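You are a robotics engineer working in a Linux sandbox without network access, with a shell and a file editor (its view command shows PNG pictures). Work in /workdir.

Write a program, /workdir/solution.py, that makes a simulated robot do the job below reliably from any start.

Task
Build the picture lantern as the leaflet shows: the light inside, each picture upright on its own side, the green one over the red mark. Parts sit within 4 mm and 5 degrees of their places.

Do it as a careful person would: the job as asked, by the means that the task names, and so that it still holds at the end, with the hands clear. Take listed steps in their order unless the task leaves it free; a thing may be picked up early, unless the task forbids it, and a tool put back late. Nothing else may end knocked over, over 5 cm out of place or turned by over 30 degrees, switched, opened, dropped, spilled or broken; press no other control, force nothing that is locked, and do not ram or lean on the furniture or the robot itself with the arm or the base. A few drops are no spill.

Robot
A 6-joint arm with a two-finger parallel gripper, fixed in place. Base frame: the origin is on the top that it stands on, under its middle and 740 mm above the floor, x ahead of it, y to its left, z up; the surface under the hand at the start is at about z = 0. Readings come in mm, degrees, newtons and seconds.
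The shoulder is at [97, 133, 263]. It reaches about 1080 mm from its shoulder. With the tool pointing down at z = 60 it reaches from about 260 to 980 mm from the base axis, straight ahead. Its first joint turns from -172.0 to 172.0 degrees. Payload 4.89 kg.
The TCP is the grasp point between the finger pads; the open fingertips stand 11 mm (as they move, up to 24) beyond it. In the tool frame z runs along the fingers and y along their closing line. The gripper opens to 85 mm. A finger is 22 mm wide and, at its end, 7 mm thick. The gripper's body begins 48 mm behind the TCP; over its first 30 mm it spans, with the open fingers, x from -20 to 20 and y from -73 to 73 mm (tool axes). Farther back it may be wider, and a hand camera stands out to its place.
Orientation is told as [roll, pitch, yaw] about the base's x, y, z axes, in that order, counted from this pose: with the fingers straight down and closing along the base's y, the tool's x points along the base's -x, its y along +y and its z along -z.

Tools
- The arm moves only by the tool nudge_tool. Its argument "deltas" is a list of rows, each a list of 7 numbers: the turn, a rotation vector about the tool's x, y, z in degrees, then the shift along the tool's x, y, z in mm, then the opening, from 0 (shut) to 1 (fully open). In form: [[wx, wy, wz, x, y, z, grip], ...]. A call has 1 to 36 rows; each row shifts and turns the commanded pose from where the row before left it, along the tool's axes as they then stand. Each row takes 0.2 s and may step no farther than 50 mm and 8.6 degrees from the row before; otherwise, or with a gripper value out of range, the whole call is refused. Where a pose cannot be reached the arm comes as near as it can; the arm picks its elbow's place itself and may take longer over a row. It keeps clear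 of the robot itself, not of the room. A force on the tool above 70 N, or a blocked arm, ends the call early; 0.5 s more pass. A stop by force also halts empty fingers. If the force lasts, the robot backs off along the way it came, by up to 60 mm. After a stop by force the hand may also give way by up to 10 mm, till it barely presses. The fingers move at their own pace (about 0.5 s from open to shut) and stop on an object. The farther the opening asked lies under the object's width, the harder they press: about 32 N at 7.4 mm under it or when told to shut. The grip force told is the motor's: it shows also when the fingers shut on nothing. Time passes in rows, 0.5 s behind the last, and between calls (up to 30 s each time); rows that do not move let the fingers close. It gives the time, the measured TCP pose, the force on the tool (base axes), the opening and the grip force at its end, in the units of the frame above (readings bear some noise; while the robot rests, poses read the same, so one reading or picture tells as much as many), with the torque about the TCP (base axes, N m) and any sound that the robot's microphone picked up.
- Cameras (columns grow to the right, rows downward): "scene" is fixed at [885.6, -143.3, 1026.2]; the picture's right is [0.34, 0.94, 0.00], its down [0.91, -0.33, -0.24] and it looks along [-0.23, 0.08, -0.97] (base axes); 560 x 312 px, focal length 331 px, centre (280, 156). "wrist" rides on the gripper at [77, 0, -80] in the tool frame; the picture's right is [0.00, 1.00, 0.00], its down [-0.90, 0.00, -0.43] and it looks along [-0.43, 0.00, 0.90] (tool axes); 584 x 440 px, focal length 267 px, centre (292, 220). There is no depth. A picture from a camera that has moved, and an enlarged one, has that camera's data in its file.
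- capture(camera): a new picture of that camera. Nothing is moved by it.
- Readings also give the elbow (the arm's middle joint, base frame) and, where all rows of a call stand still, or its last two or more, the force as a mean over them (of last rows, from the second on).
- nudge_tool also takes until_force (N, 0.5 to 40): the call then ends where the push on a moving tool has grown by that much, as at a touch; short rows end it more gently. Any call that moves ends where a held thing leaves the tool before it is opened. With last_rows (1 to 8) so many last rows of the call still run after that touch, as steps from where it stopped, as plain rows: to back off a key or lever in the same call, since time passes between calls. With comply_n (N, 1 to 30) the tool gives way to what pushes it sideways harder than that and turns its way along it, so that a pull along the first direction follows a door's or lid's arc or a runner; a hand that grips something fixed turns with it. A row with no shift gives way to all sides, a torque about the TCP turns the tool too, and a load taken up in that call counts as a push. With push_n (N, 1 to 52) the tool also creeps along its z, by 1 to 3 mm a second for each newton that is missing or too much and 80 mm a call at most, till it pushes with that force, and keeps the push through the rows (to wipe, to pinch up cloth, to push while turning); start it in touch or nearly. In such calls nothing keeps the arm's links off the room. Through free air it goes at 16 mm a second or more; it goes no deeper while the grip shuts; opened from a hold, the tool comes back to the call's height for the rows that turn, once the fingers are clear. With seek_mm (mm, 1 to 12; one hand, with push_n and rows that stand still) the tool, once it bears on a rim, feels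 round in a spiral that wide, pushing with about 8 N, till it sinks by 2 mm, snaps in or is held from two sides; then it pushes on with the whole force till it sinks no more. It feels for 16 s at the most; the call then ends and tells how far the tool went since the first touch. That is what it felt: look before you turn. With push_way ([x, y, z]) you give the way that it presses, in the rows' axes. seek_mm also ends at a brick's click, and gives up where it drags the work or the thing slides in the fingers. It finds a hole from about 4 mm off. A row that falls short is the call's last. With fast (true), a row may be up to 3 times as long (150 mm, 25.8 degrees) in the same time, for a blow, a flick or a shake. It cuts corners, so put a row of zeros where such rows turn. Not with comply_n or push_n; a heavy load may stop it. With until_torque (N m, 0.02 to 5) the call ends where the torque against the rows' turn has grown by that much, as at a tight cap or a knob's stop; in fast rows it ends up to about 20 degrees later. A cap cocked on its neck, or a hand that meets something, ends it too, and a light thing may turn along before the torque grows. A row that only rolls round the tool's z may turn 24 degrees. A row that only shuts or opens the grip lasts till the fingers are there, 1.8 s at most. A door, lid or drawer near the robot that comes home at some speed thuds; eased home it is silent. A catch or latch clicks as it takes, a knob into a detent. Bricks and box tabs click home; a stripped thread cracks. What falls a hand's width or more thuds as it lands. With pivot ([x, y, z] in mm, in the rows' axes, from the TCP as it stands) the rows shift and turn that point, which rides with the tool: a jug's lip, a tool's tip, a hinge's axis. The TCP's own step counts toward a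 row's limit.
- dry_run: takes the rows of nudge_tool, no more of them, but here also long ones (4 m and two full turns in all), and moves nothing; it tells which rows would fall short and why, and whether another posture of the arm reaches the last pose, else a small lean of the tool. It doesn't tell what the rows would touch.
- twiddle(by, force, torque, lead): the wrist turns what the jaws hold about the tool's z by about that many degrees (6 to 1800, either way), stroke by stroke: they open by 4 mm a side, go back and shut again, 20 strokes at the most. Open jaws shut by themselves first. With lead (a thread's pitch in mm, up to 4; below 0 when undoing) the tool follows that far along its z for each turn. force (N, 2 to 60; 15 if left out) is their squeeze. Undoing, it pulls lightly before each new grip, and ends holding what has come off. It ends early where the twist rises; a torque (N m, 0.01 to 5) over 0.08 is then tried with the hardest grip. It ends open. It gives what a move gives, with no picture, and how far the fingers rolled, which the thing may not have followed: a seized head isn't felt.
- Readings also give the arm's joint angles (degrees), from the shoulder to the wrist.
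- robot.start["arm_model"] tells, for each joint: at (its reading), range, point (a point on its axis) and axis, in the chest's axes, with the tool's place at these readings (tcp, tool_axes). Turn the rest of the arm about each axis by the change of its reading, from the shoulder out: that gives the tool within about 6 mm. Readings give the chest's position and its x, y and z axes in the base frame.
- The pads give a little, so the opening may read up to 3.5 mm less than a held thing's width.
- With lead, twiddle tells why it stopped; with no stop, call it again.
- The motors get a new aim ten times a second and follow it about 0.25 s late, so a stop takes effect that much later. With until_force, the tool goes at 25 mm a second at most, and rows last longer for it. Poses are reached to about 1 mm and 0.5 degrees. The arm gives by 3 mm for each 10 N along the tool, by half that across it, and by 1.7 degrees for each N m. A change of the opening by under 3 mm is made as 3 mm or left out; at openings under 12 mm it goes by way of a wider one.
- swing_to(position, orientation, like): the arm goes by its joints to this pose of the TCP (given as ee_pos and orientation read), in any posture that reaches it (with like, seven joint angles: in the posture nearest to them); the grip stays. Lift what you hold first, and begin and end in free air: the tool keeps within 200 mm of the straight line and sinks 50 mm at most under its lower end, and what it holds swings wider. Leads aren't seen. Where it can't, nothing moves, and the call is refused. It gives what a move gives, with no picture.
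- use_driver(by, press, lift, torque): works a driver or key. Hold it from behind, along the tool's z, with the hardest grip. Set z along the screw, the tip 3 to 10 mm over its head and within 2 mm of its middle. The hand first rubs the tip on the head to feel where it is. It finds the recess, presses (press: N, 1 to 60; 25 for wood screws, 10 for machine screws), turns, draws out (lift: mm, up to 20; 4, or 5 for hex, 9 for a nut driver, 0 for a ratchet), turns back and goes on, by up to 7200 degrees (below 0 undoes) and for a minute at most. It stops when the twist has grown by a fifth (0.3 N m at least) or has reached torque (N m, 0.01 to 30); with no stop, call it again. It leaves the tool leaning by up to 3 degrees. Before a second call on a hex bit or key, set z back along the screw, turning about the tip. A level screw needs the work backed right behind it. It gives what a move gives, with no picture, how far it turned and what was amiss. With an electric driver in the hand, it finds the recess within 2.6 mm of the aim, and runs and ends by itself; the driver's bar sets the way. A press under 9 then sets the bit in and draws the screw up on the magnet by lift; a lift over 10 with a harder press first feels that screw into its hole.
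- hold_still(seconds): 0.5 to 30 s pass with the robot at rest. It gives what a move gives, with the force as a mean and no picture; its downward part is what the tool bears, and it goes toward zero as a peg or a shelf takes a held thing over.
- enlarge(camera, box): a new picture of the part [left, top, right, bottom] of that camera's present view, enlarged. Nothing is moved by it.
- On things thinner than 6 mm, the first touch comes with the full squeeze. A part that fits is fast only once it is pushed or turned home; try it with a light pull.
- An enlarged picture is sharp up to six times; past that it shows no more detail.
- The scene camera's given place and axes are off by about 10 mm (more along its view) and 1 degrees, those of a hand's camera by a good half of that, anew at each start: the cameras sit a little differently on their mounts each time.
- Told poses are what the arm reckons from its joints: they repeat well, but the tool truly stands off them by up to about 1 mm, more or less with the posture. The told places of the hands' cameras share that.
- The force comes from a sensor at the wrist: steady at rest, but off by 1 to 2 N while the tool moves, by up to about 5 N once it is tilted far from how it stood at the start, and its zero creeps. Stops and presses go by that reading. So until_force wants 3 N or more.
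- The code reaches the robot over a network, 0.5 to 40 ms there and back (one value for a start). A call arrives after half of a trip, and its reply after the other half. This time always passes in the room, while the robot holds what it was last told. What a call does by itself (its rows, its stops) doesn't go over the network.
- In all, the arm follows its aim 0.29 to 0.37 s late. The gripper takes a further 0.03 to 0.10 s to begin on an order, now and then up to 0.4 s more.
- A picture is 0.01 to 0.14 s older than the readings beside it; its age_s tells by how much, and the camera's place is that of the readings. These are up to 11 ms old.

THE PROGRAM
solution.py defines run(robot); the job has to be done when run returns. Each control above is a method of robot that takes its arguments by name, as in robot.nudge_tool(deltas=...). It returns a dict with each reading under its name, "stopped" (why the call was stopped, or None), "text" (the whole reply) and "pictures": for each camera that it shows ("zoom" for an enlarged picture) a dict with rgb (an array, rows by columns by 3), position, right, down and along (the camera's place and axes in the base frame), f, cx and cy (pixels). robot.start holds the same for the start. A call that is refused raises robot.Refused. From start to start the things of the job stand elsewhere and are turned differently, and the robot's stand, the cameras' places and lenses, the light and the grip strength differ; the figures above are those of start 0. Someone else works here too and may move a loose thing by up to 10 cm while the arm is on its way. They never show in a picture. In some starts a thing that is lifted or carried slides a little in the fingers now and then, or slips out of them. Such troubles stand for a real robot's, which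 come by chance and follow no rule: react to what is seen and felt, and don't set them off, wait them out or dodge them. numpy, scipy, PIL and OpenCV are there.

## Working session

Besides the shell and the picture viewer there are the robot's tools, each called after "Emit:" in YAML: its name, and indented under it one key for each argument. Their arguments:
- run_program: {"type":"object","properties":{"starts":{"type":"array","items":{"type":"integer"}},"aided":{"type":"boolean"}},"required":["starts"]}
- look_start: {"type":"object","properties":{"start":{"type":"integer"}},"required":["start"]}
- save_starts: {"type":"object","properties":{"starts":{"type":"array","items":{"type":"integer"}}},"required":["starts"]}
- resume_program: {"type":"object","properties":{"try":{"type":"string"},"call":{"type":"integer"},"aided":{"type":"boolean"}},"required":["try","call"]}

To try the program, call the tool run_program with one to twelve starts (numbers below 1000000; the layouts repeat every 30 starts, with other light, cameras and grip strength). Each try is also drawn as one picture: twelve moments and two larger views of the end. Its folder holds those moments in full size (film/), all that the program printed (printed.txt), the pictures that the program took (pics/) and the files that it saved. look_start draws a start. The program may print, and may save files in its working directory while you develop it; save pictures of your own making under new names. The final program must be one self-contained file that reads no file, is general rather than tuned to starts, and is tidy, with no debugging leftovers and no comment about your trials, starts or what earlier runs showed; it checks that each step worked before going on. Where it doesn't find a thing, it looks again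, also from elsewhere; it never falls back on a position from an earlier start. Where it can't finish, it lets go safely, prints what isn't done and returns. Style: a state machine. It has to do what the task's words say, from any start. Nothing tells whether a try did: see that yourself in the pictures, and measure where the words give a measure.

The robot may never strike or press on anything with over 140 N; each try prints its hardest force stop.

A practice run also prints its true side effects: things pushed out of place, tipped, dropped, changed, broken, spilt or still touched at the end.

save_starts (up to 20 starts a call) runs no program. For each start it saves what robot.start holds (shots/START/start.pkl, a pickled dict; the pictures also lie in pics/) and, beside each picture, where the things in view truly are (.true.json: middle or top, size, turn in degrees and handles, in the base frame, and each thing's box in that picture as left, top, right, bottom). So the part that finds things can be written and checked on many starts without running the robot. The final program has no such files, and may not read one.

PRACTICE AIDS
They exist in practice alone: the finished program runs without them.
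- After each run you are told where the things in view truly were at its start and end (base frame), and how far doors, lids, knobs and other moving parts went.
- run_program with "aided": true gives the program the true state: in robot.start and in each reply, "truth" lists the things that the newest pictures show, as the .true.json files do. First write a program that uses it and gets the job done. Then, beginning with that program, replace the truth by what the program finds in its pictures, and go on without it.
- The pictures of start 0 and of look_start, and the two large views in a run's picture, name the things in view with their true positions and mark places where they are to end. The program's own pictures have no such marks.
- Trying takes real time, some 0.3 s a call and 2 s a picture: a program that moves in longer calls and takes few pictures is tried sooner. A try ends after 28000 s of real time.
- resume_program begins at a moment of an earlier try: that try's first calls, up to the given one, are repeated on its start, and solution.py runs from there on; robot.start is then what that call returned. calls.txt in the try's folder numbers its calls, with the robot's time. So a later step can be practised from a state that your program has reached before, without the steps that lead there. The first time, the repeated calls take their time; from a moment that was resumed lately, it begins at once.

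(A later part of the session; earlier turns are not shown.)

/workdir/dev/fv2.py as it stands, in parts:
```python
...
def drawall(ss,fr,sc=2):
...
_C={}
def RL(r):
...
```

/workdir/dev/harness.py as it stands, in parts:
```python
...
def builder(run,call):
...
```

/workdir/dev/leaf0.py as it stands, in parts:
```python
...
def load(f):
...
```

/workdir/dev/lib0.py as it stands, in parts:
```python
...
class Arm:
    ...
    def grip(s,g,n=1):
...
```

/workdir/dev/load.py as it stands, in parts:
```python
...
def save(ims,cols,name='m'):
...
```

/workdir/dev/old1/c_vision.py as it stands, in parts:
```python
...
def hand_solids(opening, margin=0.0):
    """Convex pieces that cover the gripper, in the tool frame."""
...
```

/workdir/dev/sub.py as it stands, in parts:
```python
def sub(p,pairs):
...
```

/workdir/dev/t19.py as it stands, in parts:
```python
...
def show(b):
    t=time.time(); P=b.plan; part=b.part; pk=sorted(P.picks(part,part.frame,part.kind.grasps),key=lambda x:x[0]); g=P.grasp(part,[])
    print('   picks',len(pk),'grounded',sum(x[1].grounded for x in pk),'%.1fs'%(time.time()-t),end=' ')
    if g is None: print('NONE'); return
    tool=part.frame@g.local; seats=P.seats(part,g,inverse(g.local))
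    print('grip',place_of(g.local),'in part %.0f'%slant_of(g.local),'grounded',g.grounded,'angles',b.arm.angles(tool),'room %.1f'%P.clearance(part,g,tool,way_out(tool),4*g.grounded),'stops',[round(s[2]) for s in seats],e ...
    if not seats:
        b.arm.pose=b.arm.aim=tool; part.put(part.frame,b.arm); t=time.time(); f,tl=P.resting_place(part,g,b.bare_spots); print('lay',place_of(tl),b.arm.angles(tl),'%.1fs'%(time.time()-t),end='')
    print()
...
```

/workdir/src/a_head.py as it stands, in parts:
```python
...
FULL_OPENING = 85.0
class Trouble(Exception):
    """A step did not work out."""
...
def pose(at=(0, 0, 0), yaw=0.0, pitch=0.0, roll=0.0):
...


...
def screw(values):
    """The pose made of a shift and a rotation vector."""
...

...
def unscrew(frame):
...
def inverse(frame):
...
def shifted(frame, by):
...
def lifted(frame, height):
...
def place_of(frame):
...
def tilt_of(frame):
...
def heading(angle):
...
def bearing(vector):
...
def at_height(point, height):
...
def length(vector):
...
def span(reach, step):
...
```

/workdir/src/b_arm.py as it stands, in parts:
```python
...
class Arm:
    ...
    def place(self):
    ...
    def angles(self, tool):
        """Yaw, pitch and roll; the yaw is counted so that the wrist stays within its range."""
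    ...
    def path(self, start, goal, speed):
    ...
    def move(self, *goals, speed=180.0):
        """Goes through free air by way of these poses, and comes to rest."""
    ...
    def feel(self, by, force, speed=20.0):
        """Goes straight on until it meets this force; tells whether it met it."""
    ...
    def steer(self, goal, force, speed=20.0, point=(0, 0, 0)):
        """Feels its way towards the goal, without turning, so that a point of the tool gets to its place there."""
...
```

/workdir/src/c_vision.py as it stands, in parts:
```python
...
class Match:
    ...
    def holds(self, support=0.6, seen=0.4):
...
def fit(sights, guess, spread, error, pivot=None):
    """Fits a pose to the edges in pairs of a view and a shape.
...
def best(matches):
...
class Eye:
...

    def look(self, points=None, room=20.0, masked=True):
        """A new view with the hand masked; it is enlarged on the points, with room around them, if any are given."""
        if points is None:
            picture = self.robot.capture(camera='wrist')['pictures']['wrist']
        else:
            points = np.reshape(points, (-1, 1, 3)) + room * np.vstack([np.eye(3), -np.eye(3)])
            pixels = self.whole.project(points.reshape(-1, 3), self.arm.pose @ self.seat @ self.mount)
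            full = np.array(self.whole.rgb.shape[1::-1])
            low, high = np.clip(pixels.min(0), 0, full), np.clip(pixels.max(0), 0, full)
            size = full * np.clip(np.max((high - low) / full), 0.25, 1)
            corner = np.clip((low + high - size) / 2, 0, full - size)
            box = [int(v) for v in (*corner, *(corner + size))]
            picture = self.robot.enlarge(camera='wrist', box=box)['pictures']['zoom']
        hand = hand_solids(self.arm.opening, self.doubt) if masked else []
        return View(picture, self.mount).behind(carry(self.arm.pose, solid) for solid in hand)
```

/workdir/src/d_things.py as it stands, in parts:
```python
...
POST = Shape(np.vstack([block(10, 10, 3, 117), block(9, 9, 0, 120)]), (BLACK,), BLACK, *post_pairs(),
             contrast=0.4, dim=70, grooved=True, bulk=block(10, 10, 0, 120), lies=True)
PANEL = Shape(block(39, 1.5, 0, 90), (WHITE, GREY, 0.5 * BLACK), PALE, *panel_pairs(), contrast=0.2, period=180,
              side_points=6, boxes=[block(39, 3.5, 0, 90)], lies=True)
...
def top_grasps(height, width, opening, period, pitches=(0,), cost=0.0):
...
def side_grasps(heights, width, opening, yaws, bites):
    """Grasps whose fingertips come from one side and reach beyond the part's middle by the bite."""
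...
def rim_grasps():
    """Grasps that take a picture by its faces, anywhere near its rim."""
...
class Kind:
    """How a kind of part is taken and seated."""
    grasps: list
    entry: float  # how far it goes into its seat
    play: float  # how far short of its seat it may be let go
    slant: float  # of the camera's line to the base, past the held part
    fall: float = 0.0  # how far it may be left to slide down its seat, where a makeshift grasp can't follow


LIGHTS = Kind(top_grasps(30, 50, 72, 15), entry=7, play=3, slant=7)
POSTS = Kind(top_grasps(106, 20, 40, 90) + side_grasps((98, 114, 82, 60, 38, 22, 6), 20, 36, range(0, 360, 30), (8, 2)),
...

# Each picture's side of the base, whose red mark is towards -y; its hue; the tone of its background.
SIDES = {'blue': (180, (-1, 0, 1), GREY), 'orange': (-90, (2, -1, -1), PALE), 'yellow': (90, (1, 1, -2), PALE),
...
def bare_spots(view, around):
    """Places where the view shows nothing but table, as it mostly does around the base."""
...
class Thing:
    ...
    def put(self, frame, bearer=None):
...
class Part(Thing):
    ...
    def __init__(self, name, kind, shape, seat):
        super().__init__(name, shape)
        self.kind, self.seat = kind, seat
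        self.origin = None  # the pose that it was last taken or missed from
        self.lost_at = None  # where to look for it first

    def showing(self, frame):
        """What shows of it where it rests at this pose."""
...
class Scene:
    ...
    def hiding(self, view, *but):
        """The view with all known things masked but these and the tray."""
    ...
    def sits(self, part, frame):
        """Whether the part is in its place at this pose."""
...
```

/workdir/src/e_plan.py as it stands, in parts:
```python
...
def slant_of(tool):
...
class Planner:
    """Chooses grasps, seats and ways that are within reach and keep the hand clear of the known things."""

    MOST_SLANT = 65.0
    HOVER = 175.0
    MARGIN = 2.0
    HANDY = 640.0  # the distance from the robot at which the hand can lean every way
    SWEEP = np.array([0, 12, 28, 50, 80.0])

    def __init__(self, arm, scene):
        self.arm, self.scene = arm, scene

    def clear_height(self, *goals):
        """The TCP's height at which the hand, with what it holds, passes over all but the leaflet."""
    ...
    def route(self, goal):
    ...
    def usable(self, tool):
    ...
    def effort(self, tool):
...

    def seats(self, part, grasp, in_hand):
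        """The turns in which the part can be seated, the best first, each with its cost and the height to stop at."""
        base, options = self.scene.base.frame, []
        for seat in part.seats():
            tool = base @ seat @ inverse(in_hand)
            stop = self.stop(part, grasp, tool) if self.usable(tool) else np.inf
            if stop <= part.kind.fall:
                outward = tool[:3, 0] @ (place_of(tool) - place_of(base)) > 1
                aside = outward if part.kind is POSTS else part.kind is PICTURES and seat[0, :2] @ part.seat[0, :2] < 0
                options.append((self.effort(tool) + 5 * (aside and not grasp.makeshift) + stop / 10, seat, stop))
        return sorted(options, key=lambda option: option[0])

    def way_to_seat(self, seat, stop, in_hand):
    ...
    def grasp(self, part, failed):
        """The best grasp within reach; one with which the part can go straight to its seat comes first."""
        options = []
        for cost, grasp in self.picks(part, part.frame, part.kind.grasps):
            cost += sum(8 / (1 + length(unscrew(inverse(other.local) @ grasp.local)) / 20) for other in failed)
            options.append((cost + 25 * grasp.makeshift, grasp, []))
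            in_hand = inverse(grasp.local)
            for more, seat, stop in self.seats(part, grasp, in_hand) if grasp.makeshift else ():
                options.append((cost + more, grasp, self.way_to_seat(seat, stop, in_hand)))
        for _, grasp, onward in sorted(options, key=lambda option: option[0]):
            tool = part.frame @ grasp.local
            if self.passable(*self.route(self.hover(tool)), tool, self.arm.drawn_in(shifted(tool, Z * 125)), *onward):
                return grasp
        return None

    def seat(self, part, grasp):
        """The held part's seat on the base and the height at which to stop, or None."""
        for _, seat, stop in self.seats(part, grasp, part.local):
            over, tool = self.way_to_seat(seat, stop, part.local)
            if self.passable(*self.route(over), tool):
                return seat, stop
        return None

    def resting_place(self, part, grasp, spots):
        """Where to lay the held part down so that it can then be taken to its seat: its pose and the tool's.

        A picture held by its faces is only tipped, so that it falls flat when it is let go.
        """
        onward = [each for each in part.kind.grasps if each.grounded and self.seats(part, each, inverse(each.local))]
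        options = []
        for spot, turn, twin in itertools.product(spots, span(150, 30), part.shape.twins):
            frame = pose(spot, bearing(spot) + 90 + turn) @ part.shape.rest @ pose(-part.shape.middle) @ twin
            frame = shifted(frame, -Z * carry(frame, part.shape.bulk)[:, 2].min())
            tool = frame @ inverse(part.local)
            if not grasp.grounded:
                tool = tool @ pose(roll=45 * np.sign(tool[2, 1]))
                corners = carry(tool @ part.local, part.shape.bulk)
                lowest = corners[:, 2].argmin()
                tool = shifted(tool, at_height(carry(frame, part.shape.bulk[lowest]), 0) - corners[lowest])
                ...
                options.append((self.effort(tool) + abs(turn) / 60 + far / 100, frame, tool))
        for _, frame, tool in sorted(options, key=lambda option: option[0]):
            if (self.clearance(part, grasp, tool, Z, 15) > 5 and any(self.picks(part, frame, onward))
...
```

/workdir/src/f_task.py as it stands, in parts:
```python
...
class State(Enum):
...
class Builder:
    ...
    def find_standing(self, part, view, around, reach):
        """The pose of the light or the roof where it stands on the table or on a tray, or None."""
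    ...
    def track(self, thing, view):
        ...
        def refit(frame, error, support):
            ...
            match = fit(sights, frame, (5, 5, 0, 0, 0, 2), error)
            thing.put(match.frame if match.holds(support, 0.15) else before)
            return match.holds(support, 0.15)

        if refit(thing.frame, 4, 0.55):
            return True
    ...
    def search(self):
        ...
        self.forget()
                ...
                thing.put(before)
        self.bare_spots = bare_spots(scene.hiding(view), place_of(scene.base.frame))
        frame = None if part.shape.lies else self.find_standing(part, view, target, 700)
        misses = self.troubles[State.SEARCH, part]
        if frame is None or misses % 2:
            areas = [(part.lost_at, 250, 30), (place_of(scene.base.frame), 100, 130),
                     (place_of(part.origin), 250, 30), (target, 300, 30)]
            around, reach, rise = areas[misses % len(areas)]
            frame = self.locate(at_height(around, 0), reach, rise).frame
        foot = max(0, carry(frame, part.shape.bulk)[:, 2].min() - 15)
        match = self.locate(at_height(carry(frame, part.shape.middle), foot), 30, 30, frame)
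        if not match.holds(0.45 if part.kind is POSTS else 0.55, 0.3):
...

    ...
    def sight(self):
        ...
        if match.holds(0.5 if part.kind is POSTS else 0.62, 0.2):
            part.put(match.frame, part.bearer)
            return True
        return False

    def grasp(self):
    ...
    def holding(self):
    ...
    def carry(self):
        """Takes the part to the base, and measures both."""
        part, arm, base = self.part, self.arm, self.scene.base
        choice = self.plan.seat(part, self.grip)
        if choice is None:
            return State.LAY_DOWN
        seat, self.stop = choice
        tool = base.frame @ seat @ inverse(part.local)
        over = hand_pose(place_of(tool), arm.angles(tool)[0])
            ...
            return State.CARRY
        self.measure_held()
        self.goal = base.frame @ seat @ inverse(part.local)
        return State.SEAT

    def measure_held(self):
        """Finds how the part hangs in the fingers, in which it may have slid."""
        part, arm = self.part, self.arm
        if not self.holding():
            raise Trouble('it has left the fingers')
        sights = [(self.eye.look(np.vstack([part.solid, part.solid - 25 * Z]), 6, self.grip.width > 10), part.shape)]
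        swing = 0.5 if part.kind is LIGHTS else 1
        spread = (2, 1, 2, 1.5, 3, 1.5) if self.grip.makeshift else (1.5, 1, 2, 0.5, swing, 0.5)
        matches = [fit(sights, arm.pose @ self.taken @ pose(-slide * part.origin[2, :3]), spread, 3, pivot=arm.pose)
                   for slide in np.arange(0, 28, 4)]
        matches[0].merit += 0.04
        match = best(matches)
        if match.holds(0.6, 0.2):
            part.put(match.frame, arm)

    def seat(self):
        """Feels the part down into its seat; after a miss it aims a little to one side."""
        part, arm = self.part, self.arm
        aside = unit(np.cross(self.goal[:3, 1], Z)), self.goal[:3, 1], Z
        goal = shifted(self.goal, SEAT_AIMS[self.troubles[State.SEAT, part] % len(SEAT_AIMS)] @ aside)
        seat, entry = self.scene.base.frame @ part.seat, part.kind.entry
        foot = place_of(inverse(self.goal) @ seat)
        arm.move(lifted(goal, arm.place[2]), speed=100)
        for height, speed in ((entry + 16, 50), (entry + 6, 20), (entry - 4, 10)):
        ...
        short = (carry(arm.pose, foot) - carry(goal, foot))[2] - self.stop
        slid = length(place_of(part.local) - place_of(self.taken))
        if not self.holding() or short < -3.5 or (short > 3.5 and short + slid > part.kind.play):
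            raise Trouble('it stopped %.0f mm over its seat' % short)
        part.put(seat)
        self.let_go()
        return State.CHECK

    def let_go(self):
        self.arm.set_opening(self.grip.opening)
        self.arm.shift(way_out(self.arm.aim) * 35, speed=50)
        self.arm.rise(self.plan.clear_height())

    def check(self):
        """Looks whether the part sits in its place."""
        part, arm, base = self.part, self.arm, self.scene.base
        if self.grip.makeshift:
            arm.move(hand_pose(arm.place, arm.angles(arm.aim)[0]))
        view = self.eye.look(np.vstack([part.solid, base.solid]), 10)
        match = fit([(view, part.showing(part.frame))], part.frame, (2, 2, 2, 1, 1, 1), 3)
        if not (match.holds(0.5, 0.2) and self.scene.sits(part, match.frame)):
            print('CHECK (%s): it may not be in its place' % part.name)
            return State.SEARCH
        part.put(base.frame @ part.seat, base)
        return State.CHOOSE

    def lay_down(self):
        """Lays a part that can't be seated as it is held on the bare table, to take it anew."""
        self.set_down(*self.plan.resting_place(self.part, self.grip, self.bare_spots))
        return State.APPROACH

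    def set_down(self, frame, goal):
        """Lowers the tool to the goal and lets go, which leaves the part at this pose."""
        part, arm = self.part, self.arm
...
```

View /workdir/dev/m.png

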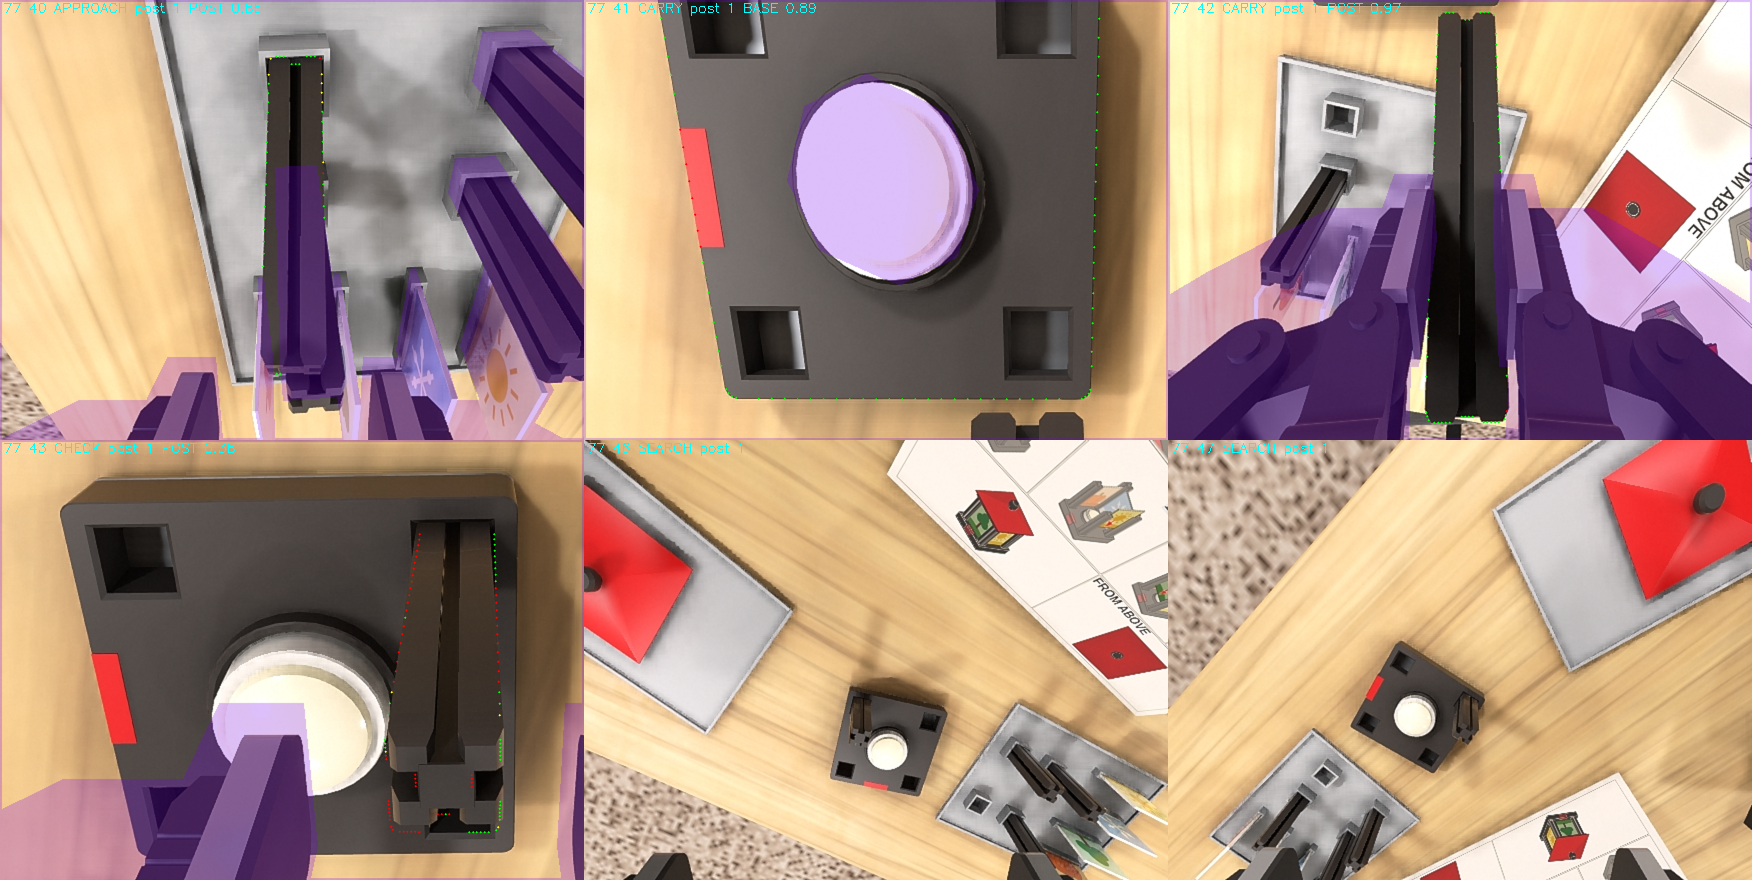

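```bash
cd /workdir && cat > /tmp/e1.py <<'EOF'
exec(open('dev/sub.py').read())
sub('src/c_vision.py',[("def look(self, points=None, room=20.0, masked=True):","def look(self, points=None, room=20.0):"),
("""        hand = hand_solids(self.arm.opening, self.doubt) if masked else []
""","""        hand = hand_solids(self.arm.opening, self.doubt)
""")])
sub('src/d_things.py',[
("""    play: float  # how far short of its seat it may be let go
""",""),
("""    fall: float = 0.0  # how far it may be left to slide down its seat, where a makeshift grasp can't follow
""","""    give: tuple  # how well its pose between the fingers is known: three shifts and three turns in the tool frame
    fall: float = 0.0  # how far it may be left to slide down its seat, where a makeshift grasp can't follow
"""),
(("LIGHTS = Kind(","# Each picture's side"),'''LIGHTS = Kind(top_grasps(30, 50, 72, 15), entry=7, slant=7, give=(1.5, 0.3, 2, 0.3, 0.5, 0))
POSTS = Kind(top_grasps(106, 20, 40, 90) + side_grasps((98, 114, 82, 60, 38, 22, 6), 20, 36, range(0, 360, 30), (8, 2)),
             entry=20, slant=7, give=(1.2, 0.1, 2, 0.1, 0.5, 0.1), fall=8)
PICTURES = Kind(top_grasps(81, 3, 16, 180, (0, 10, -10, 20, -20, 40, -40)) + top_grasps(96, 3, 16, 180, (0, 15, -15), 4)
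                + side_grasps((69, 75, *range(63, 8, -6)), 78, FULL_OPENING, (90, 270), (0.5,)) + rim_grasps(),
                entry=100, slant=9, give=(0.3, 0.2, 4, 0.2, 0.2, 0.2), fall=62)
ROOFS = Kind(top_grasps(63, 24, 52, 90), entry=8, slant=-11, give=(1.5, 0.3, 2, 0.5, 1, 4))

'''),
("""        self.lost_at = None  # where to look for it first
""","""        self.lost_at = None  # where to look for it first
        self.searches = 0  # since the hand last got over it
"""),
])
sub('src/e_plan.py',[
("    SWEEP = ","    SPARE = 7.0  # of a part's fall, for what the grasp may turn out other than planned\n    SWEEP = "),
("def seats(self, part, grasp, in_hand):","def seats(self, part, grasp, in_hand=None):"),
("""        base, options = self.scene.base.frame, []
        for seat in part.seats():
            tool = base @ seat @ inverse(in_hand)
""","""        base, options = self.scene.base.frame, []
        fall = part.kind.fall - self.SPARE * (grasp.makeshift and in_hand is None)
        for seat in part.seats():
            tool = base @ seat @ (grasp.local if in_hand is None else inverse(in_hand))
"""),
("            if stop <= part.kind.fall:\n                outward","            if stop <= fall:\n                outward"),
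("""            in_hand = inverse(grasp.local)
            for more, seat, stop in self.seats(part, grasp, in_hand) if grasp.makeshift else ():
                options.append((cost + more, grasp, self.way_to_seat(seat, stop, in_hand)))
""","""            for more, seat, stop in self.seats(part, grasp) if grasp.makeshift else ():
                options.append((cost + more, grasp, self.way_to_seat(seat, stop, inverse(grasp.local))))
"""),
("""    def resting_place(""","""    def over_seat(self, part):
        \"\"\"Two poses from which the camera has a good view of the seated part.\"\"\"
        usual = part.kind.grasps[0]
        tools = [self.scene.base.frame @ seat @ usual.local for _, seat, _ in self.seats(part, usual)[:2]]
        return [lifted(tool, self.clear_height(tool)) for tool in tools]

    def resting_place("""),
(("        A picture held by its faces","        for _, frame, tool in sorted"),'''        Where the hand can't lean far enough, the part is only tipped, so that it falls flat when it is let go.
        """
        onward = [each for each in part.kind.grasps if each.grounded and self.seats(part, each)]
        options = []
        for spot, turn, twin in itertools.product(spots, span(150, 30), part.shape.twins):
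            frame = pose(spot, bearing(spot) + 90 + turn) @ part.shape.rest @ pose(-part.shape.middle) @ twin
            frame = shifted(frame, -Z * carry(frame, part.shape.bulk)[:, 2].min())
            tool = frame @ inverse(part.local)
            tip = max(0.0, slant_of(tool) - self.RESTING_SLANT)
            if tip > 55:
                continue
            tool = screw(np.r_[0, 0, 0, tip * heading(bearing(tool[:3, 2]) + 90)]) @ tool
            corners = carry(tool @ part.local, part.shape.bulk)
            lowest = corners[:, 2].argmin()
            tool = shifted(tool, at_height(carry(frame, part.shape.bulk[lowest]), 0) - corners[lowest])
            if self.usable(tool):
                far = length(spot - self.arm.place) + 2 * abs(length(spot) - self.HANDY)
                options.append((self.effort(tool) + abs(turn) / 60 + tip / 15 + far / 100, frame, tool))
'''),
("    HOVER = 175.0\n","    RESTING_SLANT = 40.0\n    HOVER = 175.0\n"),
])
sub('src/f_task.py',[
("""            thing.put(match.frame if match.holds(support, 0.15) else before)
            return match.holds(support, 0.15)

        if refit(thing.frame, 4, 0.55):""","""            thing.put(match.frame if match.holds(support, 0.08) else before)
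            return match.holds(support, 0.08)

        if refit(thing.frame, 4, 0.45 if posts else 0.55):"""),
("""        self.bare_spots = bare_spots(scene.hiding(view), place_of(scene.base.frame))
        frame = None if part.shape.lies else self.find_standing(part, view, target, 700)
        misses = self.troubles[State.SEARCH, part]
        if frame is None or misses % 2:
            areas = [(part.lost_at, 250, 30), (place_of(scene.base.frame), 100, 130),
                     (place_of(part.origin), 250, 30), (target, 300, 30)]
            around, reach, rise = areas[misses % len(areas)]
""","""        self.bare_spots = bare_spots(scene.hiding(view), place_of(scene.base.frame))
        frame = None if part.shape.lies else self.find_standing(part, view, target, 700)
        areas = [(part.lost_at, 250, 30), (place_of(scene.base.frame), 100, 130),
                 (place_of(part.origin), 250, 30), (target, 300, 30)]
        turn, part.searches = part.searches % len(areas), part.searches + 1
        if turn == 1 and self.seen_in_place():
            return State.CHOOSE
        if frame is None or turn % 2:
            around, reach, rise = areas[turn]
"""),
("""            part.put(match.frame, part.bearer)
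            return True
""","""            part.put(match.frame, part.bearer)
            part.searches = 0
            return True
"""),
("""        self.measure_held()
        self.goal = base.frame @ seat @ inverse(part.local)
""","""        self.measure_held()
        self.goal = base.frame @ seat @ inverse(part.local)
        self.stop = self.plan.stop(part, self.grip, self.goal)
"""),
("        seat, self.stop = choice\n","        seat = choice\n"),
(("    def measure_held(self):","    def seat(self):"),'''    def measure_held(self):
        """Finds how the part hangs in the fingers. It may have slid, and turned if it has struck something."""
        part, arm = self.part, self.arm
        if not self.holding():
            raise Trouble('it has left the fingers')
        sights = [(self.eye.look(np.vstack([part.solid, part.solid - 25 * Z]), 6), part.shape)]
        spread = (2, 0.5, 2, 1.5, 3, 1.5) if self.grip.makeshift else part.kind.give
        struck = self.troubles[State.SEAT, part] > 0
        slides = (0,) if struck and self.grip.width < 10 else np.arange(0, 30, 4)
        turns = span(9, 3) if struck or part.kind is ROOFS else (0,)
        axle = Z if part.kind is ROOFS else Y

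        def tried(slide, turn):
            guess = screw(np.r_[0, 0, 0, turn * axle]) @ part.local @ pose(-slide * part.origin[2, :3])
            match = fit(sights, arm.pose @ guess, spread, 3, pivot=arm.pose)
            return replace(match, merit=match.merit - 0.04 * (slide > 0) - 0.004 * abs(turn))

        match = best(itertools.starmap(tried, itertools.product(slides, turns)))
        if match.holds(0.6, 0.1):
            part.put(match.frame, arm)

'''),
(("        arm.move(lifted(goal, arm.place[2]), speed=100)","        part.put(seat)"),'''        slid = length(place_of(part.local) - place_of(self.taken))
        arm.move(lifted(goal, arm.place[2]), speed=100)
        for height, speed in ((entry + 16, 50), (entry + 6, 20), (entry - 4, 10)):
            if arm.steer(shifted(goal, Z * height), 6, speed, foot):
                break
        else:
            arm.feel(-Z * (entry - 4 - (self.stop or -6 - slid)), 9, speed=15)
        short = (carry(arm.pose, foot) - carry(goal, foot))[2]
        most = max(self.stop + 3.5, min(self.stop + 25, entry - 4) - slid)
        if not (self.holding() and -3.5 - slid < short < most):
            raise Trouble('it stopped %.0f mm over its seat' % short)
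'''),
(("    def check(self):","    def lay_down(self):"),'''    def check(self):
        if self.seen_in_place():
            return State.CHOOSE
        print('CHECK (%s): it may not be in its place' % self.part.name)
        return State.SEARCH

    def seen_in_place(self):
        """Looks whether the part sits in its place, and notes it if so."""
        part, base = self.part, self.scene.base
        seat = base.frame @ part.seat
        for tool in self.plan.over_seat(part):
            self.arm.move(*self.plan.route(tool))
            view = self.eye.look(np.vstack([carry(seat, part.shape.bulk), base.solid]), 10)
            match = fit([(view, part.showing(seat))], seat, (2, 2, 2, 1, 1, 1), 3)
            if match.holds(0.5, 0.2) and self.scene.sits(part, match.frame):
                part.put(seat, base)
                return True
        return False

'''),
])
sub('src/e_plan.py',[("""        \"\"\"The held part's seat on the base and the height at which to stop, or None.\"\"\"""","""        \"\"\"The turn in which to seat the held part, or None.\"\"\""""),("                return seat, stop\n","                return seat\n")])
sub('src/f_task.py',[("""        choice = self.plan.seat(part, self.grip)
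        if choice is None:
            return State.LAY_DOWN
        seat = choice
""","""        seat = self.plan.seat(part, self.grip)
        if seat is None:
            return State.LAY_DOWN
""")])
EOF
python3 /tmp/e1.py && sed -i 's/P.seats(part,g,inverse(g.local))/P.seats(part,g)/' dev/t19.py && dev/build.sh && cat > dev/t26.py <<'EOF'
exec(open('/workdir/dev/harness.py').read())
b=builder('019_start74',216); P=b.plan; part=b.part; g=b.grip
print(P.seat(part,g) is not None)
t=time.time(); f,tl=P.resting_place(part,g,b.bare_spots); print(place_of(tl),slant_of(tl),b.arm.angles(tl),tilt_of(tl@part.local),carry(tl@part.local,PANEL.bulk)[:,2],time.time()-t)
for g in [x for x in part.kind.grasps if x.makeshift][::23]:
    part.local=inverse(g.local)
    try: t=time.time(); f,tl=P.resting_place(part,g,b.bare_spots); print(g.grounded,place_of(g.local),round(slant_of(g.local)),'->',place_of(tl),'slant %.0f tilt %.0f'%(slant_of(tl),tilt_of(tl@part.local)),'%.1fs'%(time.time()-t))
    except Trouble as e: print(g.grounded,place_of(g.local),round(slant_of(g.local)),e,'%.1fs'%(time.time()-t))
EOF
python3 dev/t26.py
```

```text
1792 solution.py
True
[ 620.34 -191.67   35.24] 40.0 [-167.46  -40.     -0.  ] 70.1131897634311 [ 0.   30.61  2.82 33.44 -0.   30.61  2.82 33.44] 1.3302674293518066
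True [ -0.   -15.88  80.87] 30 -> [ 637.85 -200.61   43.99] slant 40 tilt 70 1.3s
True [ 0.   15.58 65.45] 105 -> [ 633.47 -199.23   17.08] slant 15 tilt 90 1.3s
True [ 0.   16.97 84.69] 45 -> [ 650.82 -184.89   25.78] slant 40 tilt 85 1.3s
True [ -0.   -16.87  68.15] 120 -> [ 608.93 -170.5    18.37] slant 30 tilt 90 1.4s
True [ 0.   16.87 69.85] 60 -> [ 637.67 -200.55   18.37] slant 30 tilt 90 1.3s
True [ -0.   -16.97  47.31] 135 -> [ 617.85 -194.32   22.12] slant 40 tilt 95 1.3s
True [ -0.   -15.58  60.55] 75 -> [ 629.13 -189.72   17.08] slant 15 tilt 90 1.4s
True [ 0.   15.88 39.13] 150 -> [ 616.27 -190.97   33.73] slant 40 tilt 110 1.4s
True [ -0.  -13.2  45. ] 90 -> [ 613.96 -193.09   14.7 ] slant 0 tilt 90 1.3s
True [ -0.   -15.88  56.87] 30 -> [ 616.39 -192.55   35.78] slant 40 tilt 70 1.3s
True [ 0.   15.58 35.45] 105 -> [ 606.92 -199.55   17.08] slant 15 tilt 90 1.3s
True [ -0.   -16.97  42.69] 45 -> [ 610.06 -191.87   22.12] slant 40 tilt 85 1.3s
True [ 0.   16.87 26.15] 120 -> [ 595.97 -187.44   18.37] slant 30 tilt 90 1.3s
True [ 0.   16.87 33.85] 60 -> [ 603.08 -195.51   18.37] slant 30 tilt 90 1.4s
True [ -0.   -16.97  17.31] 135 -> [ 594.95 -210.54   24.73] slant 40 tilt 95 1.3s
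True [ 0.   15.58 24.55] 75 -> [ 594.45 -186.96   17.08] slant 15 tilt 90 1.3s
True [ -0.   -15.88   3.13] 150 -> [ 584.69 -183.89   46.04] slant 40 tilt 110 1.3s
True [ -0.  -13.2  15. ] 90 -> [ 591.85 -213.38   14.7 ] slant 0 tilt 90 1.3s
True [ 0.   15.88 20.87] 30 -> [ 584.07 -183.69   23.47] slant 40 tilt 70 1.3s
False [-15.94   0.    -9.9 ] 150 -> [ 619.59 -234.1    76.07] slant 40 tilt 132 1.5s
False [-7.1   0.   32.94] 120 -> [ 639.14 -188.99   43.98] slant 40 tilt 113 1.4s
False [-3.87  0.   79.  ] 90 -> [ 651.66 -186.53   27.88] slant 40 tilt 90 1.4s
False [20.9   0.   23.06] 60 -> [ 581.6  -183.22   49.54] slant 40 tilt 67 1.4s
False [12.06  0.   99.9 ] 30 -> [ 634.87 -190.74   86.8 ] slant 40 tilt 48 1.4s
False [28.    0.   35.13] 0 -> [ 583.07 -212.73   27.88] slant 40 tilt 40 1.4s
False [40.06 -0.   31.9 ] 30 -> [ 572.44 -208.86   52.41] slant 40 tilt 48 1.4s
False [48.9  -0.   57.06] 60 -> [ 632.8  -150.11   81.13] slant 40 tilt 67 1.4s
False [52.13 -0.   79.  ] 90 -> [ 651.92 -185.71   70.77] slant 40 tilt 90 1.4s
```

```bash
cd /workdir && cat > dev/t27.py <<'EOF'
exec(open('/workdir/dev/harness.py').read())
s0=pickle.load(open('/workdir/shots/0/start.pkl','rb')); s0.setdefault('stopped',None)
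rows=[]
for d in sorted(glob.glob('/workdir/runs/%s_*'%sys.argv[1])):
    r=os.path.basename(d)
    try: L=RL(r)
    except Exception as e: continue
    if 'snaps' not in L: continue
    snaps=[(k,s) for k,(st,s) in L['snaps'].items() if st=='CARRY']; seen=set()
    for i,v in enumerate(L['views']):
        if v['state']=='CARRY' and v['truth'] and v['part'] in v['world'] and v['world'][v['part']][1]=='hand':
            fs=[f for f in L['fits'] if f['view']==i and f['shape'] in('POST','PANEL','ROOF','LIGHT') and f['pivot'] is not None]
            if not fs or v['part'] in seen: continue
            seen.add(v['part']); f=fs[0]; tk=v['world'][v['part']][0]; loc=inverse(v['tool'])@tk
            k,s=min([x for x in snaps if x[1]['part']==v['part']],key=lambda x:np.abs(x[1]['taken']-loc).sum())
            b=builder(r,k); b.arm.pose=v['tool']; b.holding=lambda:True; b.eye.look=lambda *a: vw(L,i); b.part.local=loc.copy()
            got=[]; ob=best
            def best(ms): m=ob(ms); got.append(m); return m
            b.measure_held(); best=ob
            c={'POST':60,'PANEL':45,'ROOF':30,'LIGHT':13}[f['shape']]
            t=min(v['truth'],key=lambda t:length(t['centre']-carry(tk,c*Z))); R=v['tool'][:3,:3]; fr=b.part.frame
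            rows.append((f['shape'],r[:3]+r[9:],i,(t['centre']-carry(tk,c*Z))@R,(carry(fr,c*Z)-carry(tk,c*Z))@R,unscrew(inverse(tk)@fr)[3:],got[0].support,t['tilt'],got[0].seen,b.grip.makeshift))
    del _C[r]
for k in ('PANEL','POST','LIGHT','ROOF'):
    rs=[x for x in rows if x[0]==k]; T_=np.array([x[3] for x in rs]); M=np.array([x[4] for x in rs]); A=np.array([x[5] for x in rs])
    if not rs: continue
    print(k,len(rs),'meas-truth med',np.median(M-T_,0),'sd',np.std(M-T_,0),'support',np.percentile([x[6] for x in rs],(0,10,50)),'seen',np.percentile([x[8] for x in rs],(0,10,50)))
    for x in rs:
        if length(x[4]-x[3])>2.3 or abs(x[3][2])>4 or x[6]<0.6: print('   ',x[1],x[2],'true',x[3],'meas',x[4],'rot',x[5],'sup %.2f tilt %s seen %.2f'%(x[6],x[7],x[8]),x[9])
EOF
python3 dev/t27.py '01[89]'
```

```text
PANEL 22 meas-truth med [-0.74 -0.36 -0.09] sd [1.2  0.6  4.52] support [0.59 0.69 0.81] seen [0.52 0.56 0.66]
    01860 55 true [ 0.92 -0.02 -0.2 ] meas [0.04 0.76 5.59] rot [ 0.31  0.04 -0.14] sup 0.79 tilt 0 seen 0.56 False
    01868 59 true [-2.18  0.29  0.63] meas [-0.  0. -0.] rot [-0. -0. -0.] sup 0.59 tilt 0 seen 0.67 False
    01869 72 true [ 0.58  0.31 -0.05] meas [ 2.29 -1.28 13.54] rot [-0.12  0.    0.25] sup 0.60 tilt 1 seen 0.59 False
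    01972 48 true [0.94 0.07 0.36] meas [-0.34 -0.76  7.84] rot [-0.24 -0.1   0.24] sup 0.75 tilt 0 seen 0.57 False
    01972 52 true [-0.03  0.38 24.62] meas [ 0.13  1.07 28.32] rot [-0.04  0.06  0.04] sup 0.96 tilt 0 seen 0.52 False
    01975 46 true [ 2.04 -0.78 -0.71] meas [ 0.08 -0.38 14.23] rot [-0.31  0.01 -0.15] sup 0.96 tilt 0 seen 0.54 False
POST 75 meas-truth med [-0.09  0.03  0.18] sd [1.21 0.43 0.89] support [0.37 0.44 0.76] seen [0.39 0.57 0.59]
    01860 39 true [ 1.33  0.17 -0.43] meas [0. 0. 0.] rot [ 0. -0.  0.] sup 0.48 tilt 0 seen 0.60 False
    01862 26 true [-1.03 -0.05 -0.53] meas [-0. -0. -0.] rot [ 0.  0. -0.] sup 0.47 tilt 0 seen 0.57 False
    01862 34 true [-2.09 -0.08  2.24] meas [ 0. -0. -0.] rot [0. 0. 0.] sup 0.44 tilt 0 seen 0.59 False
    01863 38 true [ 1.99 -0.3  -0.96] meas [-0.52 -0.05 -0.77] rot [-0.02  0.11  0.  ] sup 0.82 tilt 1 seen 0.59 False
    01863 42 true [ 1.1  -0.76 -0.39] meas [-0. -0.  0.] rot [-0.  0.  0.] sup 0.46 tilt 0 seen 0.59 False
    01864 17 true [-0.65  0.16 -0.16] meas [-0.  0.  0.] rot [-0. -0.  0.] sup 0.46 tilt 0 seen 0.56 False
    01864 25 true [-1.39 -0.36 -0.34] meas [-0. -0. -0.] rot [ 0. -0. -0.] sup 0.44 tilt 0 seen 0.58 False
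    01865 38 true [-5.66  0.34  2.92] meas [-7.56  1.68  8.  ] rot [-0.36  0.42 -0.24] sup 0.87 tilt 120 seen 0.39 True
    01866 22 true [ 0.98 -0.05  0.26] meas [ 0. -0.  0.] rot [0. 0. 0.] sup 0.42 tilt 0 seen 0.59 False
    01866 26 true [ 2.85  0.52 -0.02] meas [0. 0. 0.] rot [ 0.  0. -0.] sup 0.48 tilt 0 seen 0.59 False
    01867 17 true [-0.2   0.78  0.25] meas [-0. -0.  0.] rot [ 0. -0. -0.] sup 0.48 tilt 0 seen 0.58 False
    01867 21 true [-1.1  -0.29 -0.53] meas [-0.  0.  0.] rot [-0. -0. -0.] sup 0.53 tilt 0 seen 0.59 False
    01867 33 true [ 0.08 -0.3  -0.7 ] meas [ 0. -0.  0.] rot [ 0. -0.  0.] sup 0.52 tilt 0 seen 0.60 False
    01868 19 true [-1.66 -0.17 -0.35] meas [0. 0. 0.] rot [ 0. -0. -0.] sup 0.60 tilt 0 seen 0.60 False
    01868 23 true [-1.11  0.32  0.23] meas [-0. -0.  0.] rot [-0.  0. -0.] sup 0.48 tilt 0 seen 0.59 False
    01868 27 true [-0.9   0.24  0.05] meas [-0.  0.  0.] rot [0. 0. 0.] sup 0.48 tilt 0 seen 0.59 False
    01868 39 true [-0.53  0.06 -0.66] meas [ 0. -0.  0.] rot [ 0. -0. -0.] sup 0.52 tilt 0 seen 0.59 False
    01869 31 true [ 1.89  0.05 -0.2 ] meas [ 0. -0. -0.] rot [ 0. -0. -0.] sup 0.45 tilt 0 seen 0.59 False
    01869 39 true [ 2.18  0.27 -0.24] meas [ 0. -0.  0.] rot [ 0.  0. -0.] sup 0.42 tilt 0 seen 0.61 False
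    01870 21 true [-0.49  0.31  0.2 ] meas [0. 0. 0.] rot [-0.  0.  0.] sup 0.43 tilt 0 seen 0.59 False
    01871 33 true [-1.5  -0.3  -0.43] meas [-0.  0. -0.] rot [ 0.  0. -0.] sup 0.45 tilt 0 seen 0.58 False
    01871 37 true [-1.33  0.95 -0.42] meas [0. 0. 0.] rot [-0.  0.  0.] sup 0.46 tilt 0 seen 0.58 False
    01972 24 true [ 0.34 -0.03 -0.02] meas [ 0.  0. -0.] rot [-0.  0.  0.] sup 0.46 tilt 0 seen 0.58 False
    01972 44 true [-0.04  0.44 18.77] meas [ 0.26  0.41 19.81] rot [ 0.22  0.1  -0.02] sup 0.88 tilt 0 seen 0.69 False
    01973 59 true [-1.12 -0.36  1.71] meas [-0. -0.  0.] rot [-0. -0. -0.] sup 0.54 tilt 0 seen 0.59 False
    01974 35 true [-0.55 -0.73  0.02] meas [-2.57  0.16  2.82] rot [ 0.08 -1.07 -0.01] sup 0.79 tilt 0 seen 0.59 False
    01974 43 true [-0.25 -0.03  0.01] meas [-0.  0.  0.] rot [-0. -0. -0.] sup 0.47 tilt 0 seen 0.58 False
    01975 22 true [0.99 0.96 0.15] meas [ 0. -0. -0.] rot [-0. -0.  0.] sup 0.46 tilt 1 seen 0.59 False
    01975 26 true [ 1.22 -0.15  0.24] meas [ 0. -0.  0.] rot [ 0. -0. -0.] sup 0.44 tilt 0 seen 0.60 False
    01975 42 true [ 2.17 -0.39 -0.32] meas [-0.19  0.03 -0.15] rot [-0.01 -0.11 -0.  ] sup 0.95 tilt 1 seen 0.59 False
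    01976 18 true [-1.03  0.28 -0.65] meas [ 0. -0.  0.] rot [-0.  0.  0.] sup 0.47 tilt 0 seen 0.56 False
    01976 51 true [ 1.81 -0.23 -0.44] meas [0. 0. 0.] rot [ 0. -0.  0.] sup 0.37 tilt 0 seen 0.58 False
    01976 55 true [-0.52 -0.18  0.3 ] meas [ 0. -0.  0.] rot [ 0. -0. -0.] sup 0.56 tilt 0 seen 0.56 False
    01977 42 true [ 4.98 -0.02 13.18] meas [ 3.09  0.74 13.36] rot [0.55 0.77 1.43] sup 0.97 tilt 42 seen 0.76 True
    01979 18 true [-2.27  0.46  0.4 ] meas [ 0. -0. -0.] rot [-0.  0.  0.] sup 0.48 tilt 0 seen 0.59 False
    01980 27 true [ 1.05 -0.21 -0.21] meas [ 0. -0. -0.] rot [-0. -0. -0.] sup 0.43 tilt 1 seen 0.58 False
    01980 60 true [0.9  0.1  0.07] meas [-0.  0. -0.] rot [-0. -0.  0.] sup 0.41 tilt 0 seen 0.60 False
    01981 27 true [-0.9  -0.12  2.52] meas [ 0. -0.  0.] rot [-0. -0. -0.] sup 0.48 tilt 0 seen 0.60 False
    01981 35 true [0.23 0.58 0.03] meas [ 0.  0. -0.] rot [-0.  0.  0.] sup 0.44 tilt 0 seen 0.59 False
LIGHT 21 meas-truth med [-0.04 -0.17  0.19] sd [0.95 0.86 0.31] support [0.8  0.83 0.88] seen [0.73 0.74 0.76]
ROOF 1 meas-truth med [-0.87  0.7  -0.06] sd [0. 0. 0.] support [1. 1. 1.] seen [0.68 0.68 0.68]
```

```bash
cd /workdir && cat > dev/t28.py <<'EOF'
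exec(open('/workdir/dev/harness.py').read())
ims=[]
for r,i in (('018_start68',19),('018_start68',27),('019_start75',42),('019_start76',51),('019_start75',46),('018_start69',72)):
    L=RL(r); v=L['views'][i]; sh=POST if 'post' in v['part'] else PANEL
    im=drawall([(vw(L,i),sh)],v['world'][v['part']][0],3); ims.append(im[:1000,580:1180])
save(ims,3)
EOF
python3 dev/t28.py
```

```text
(no output)
```

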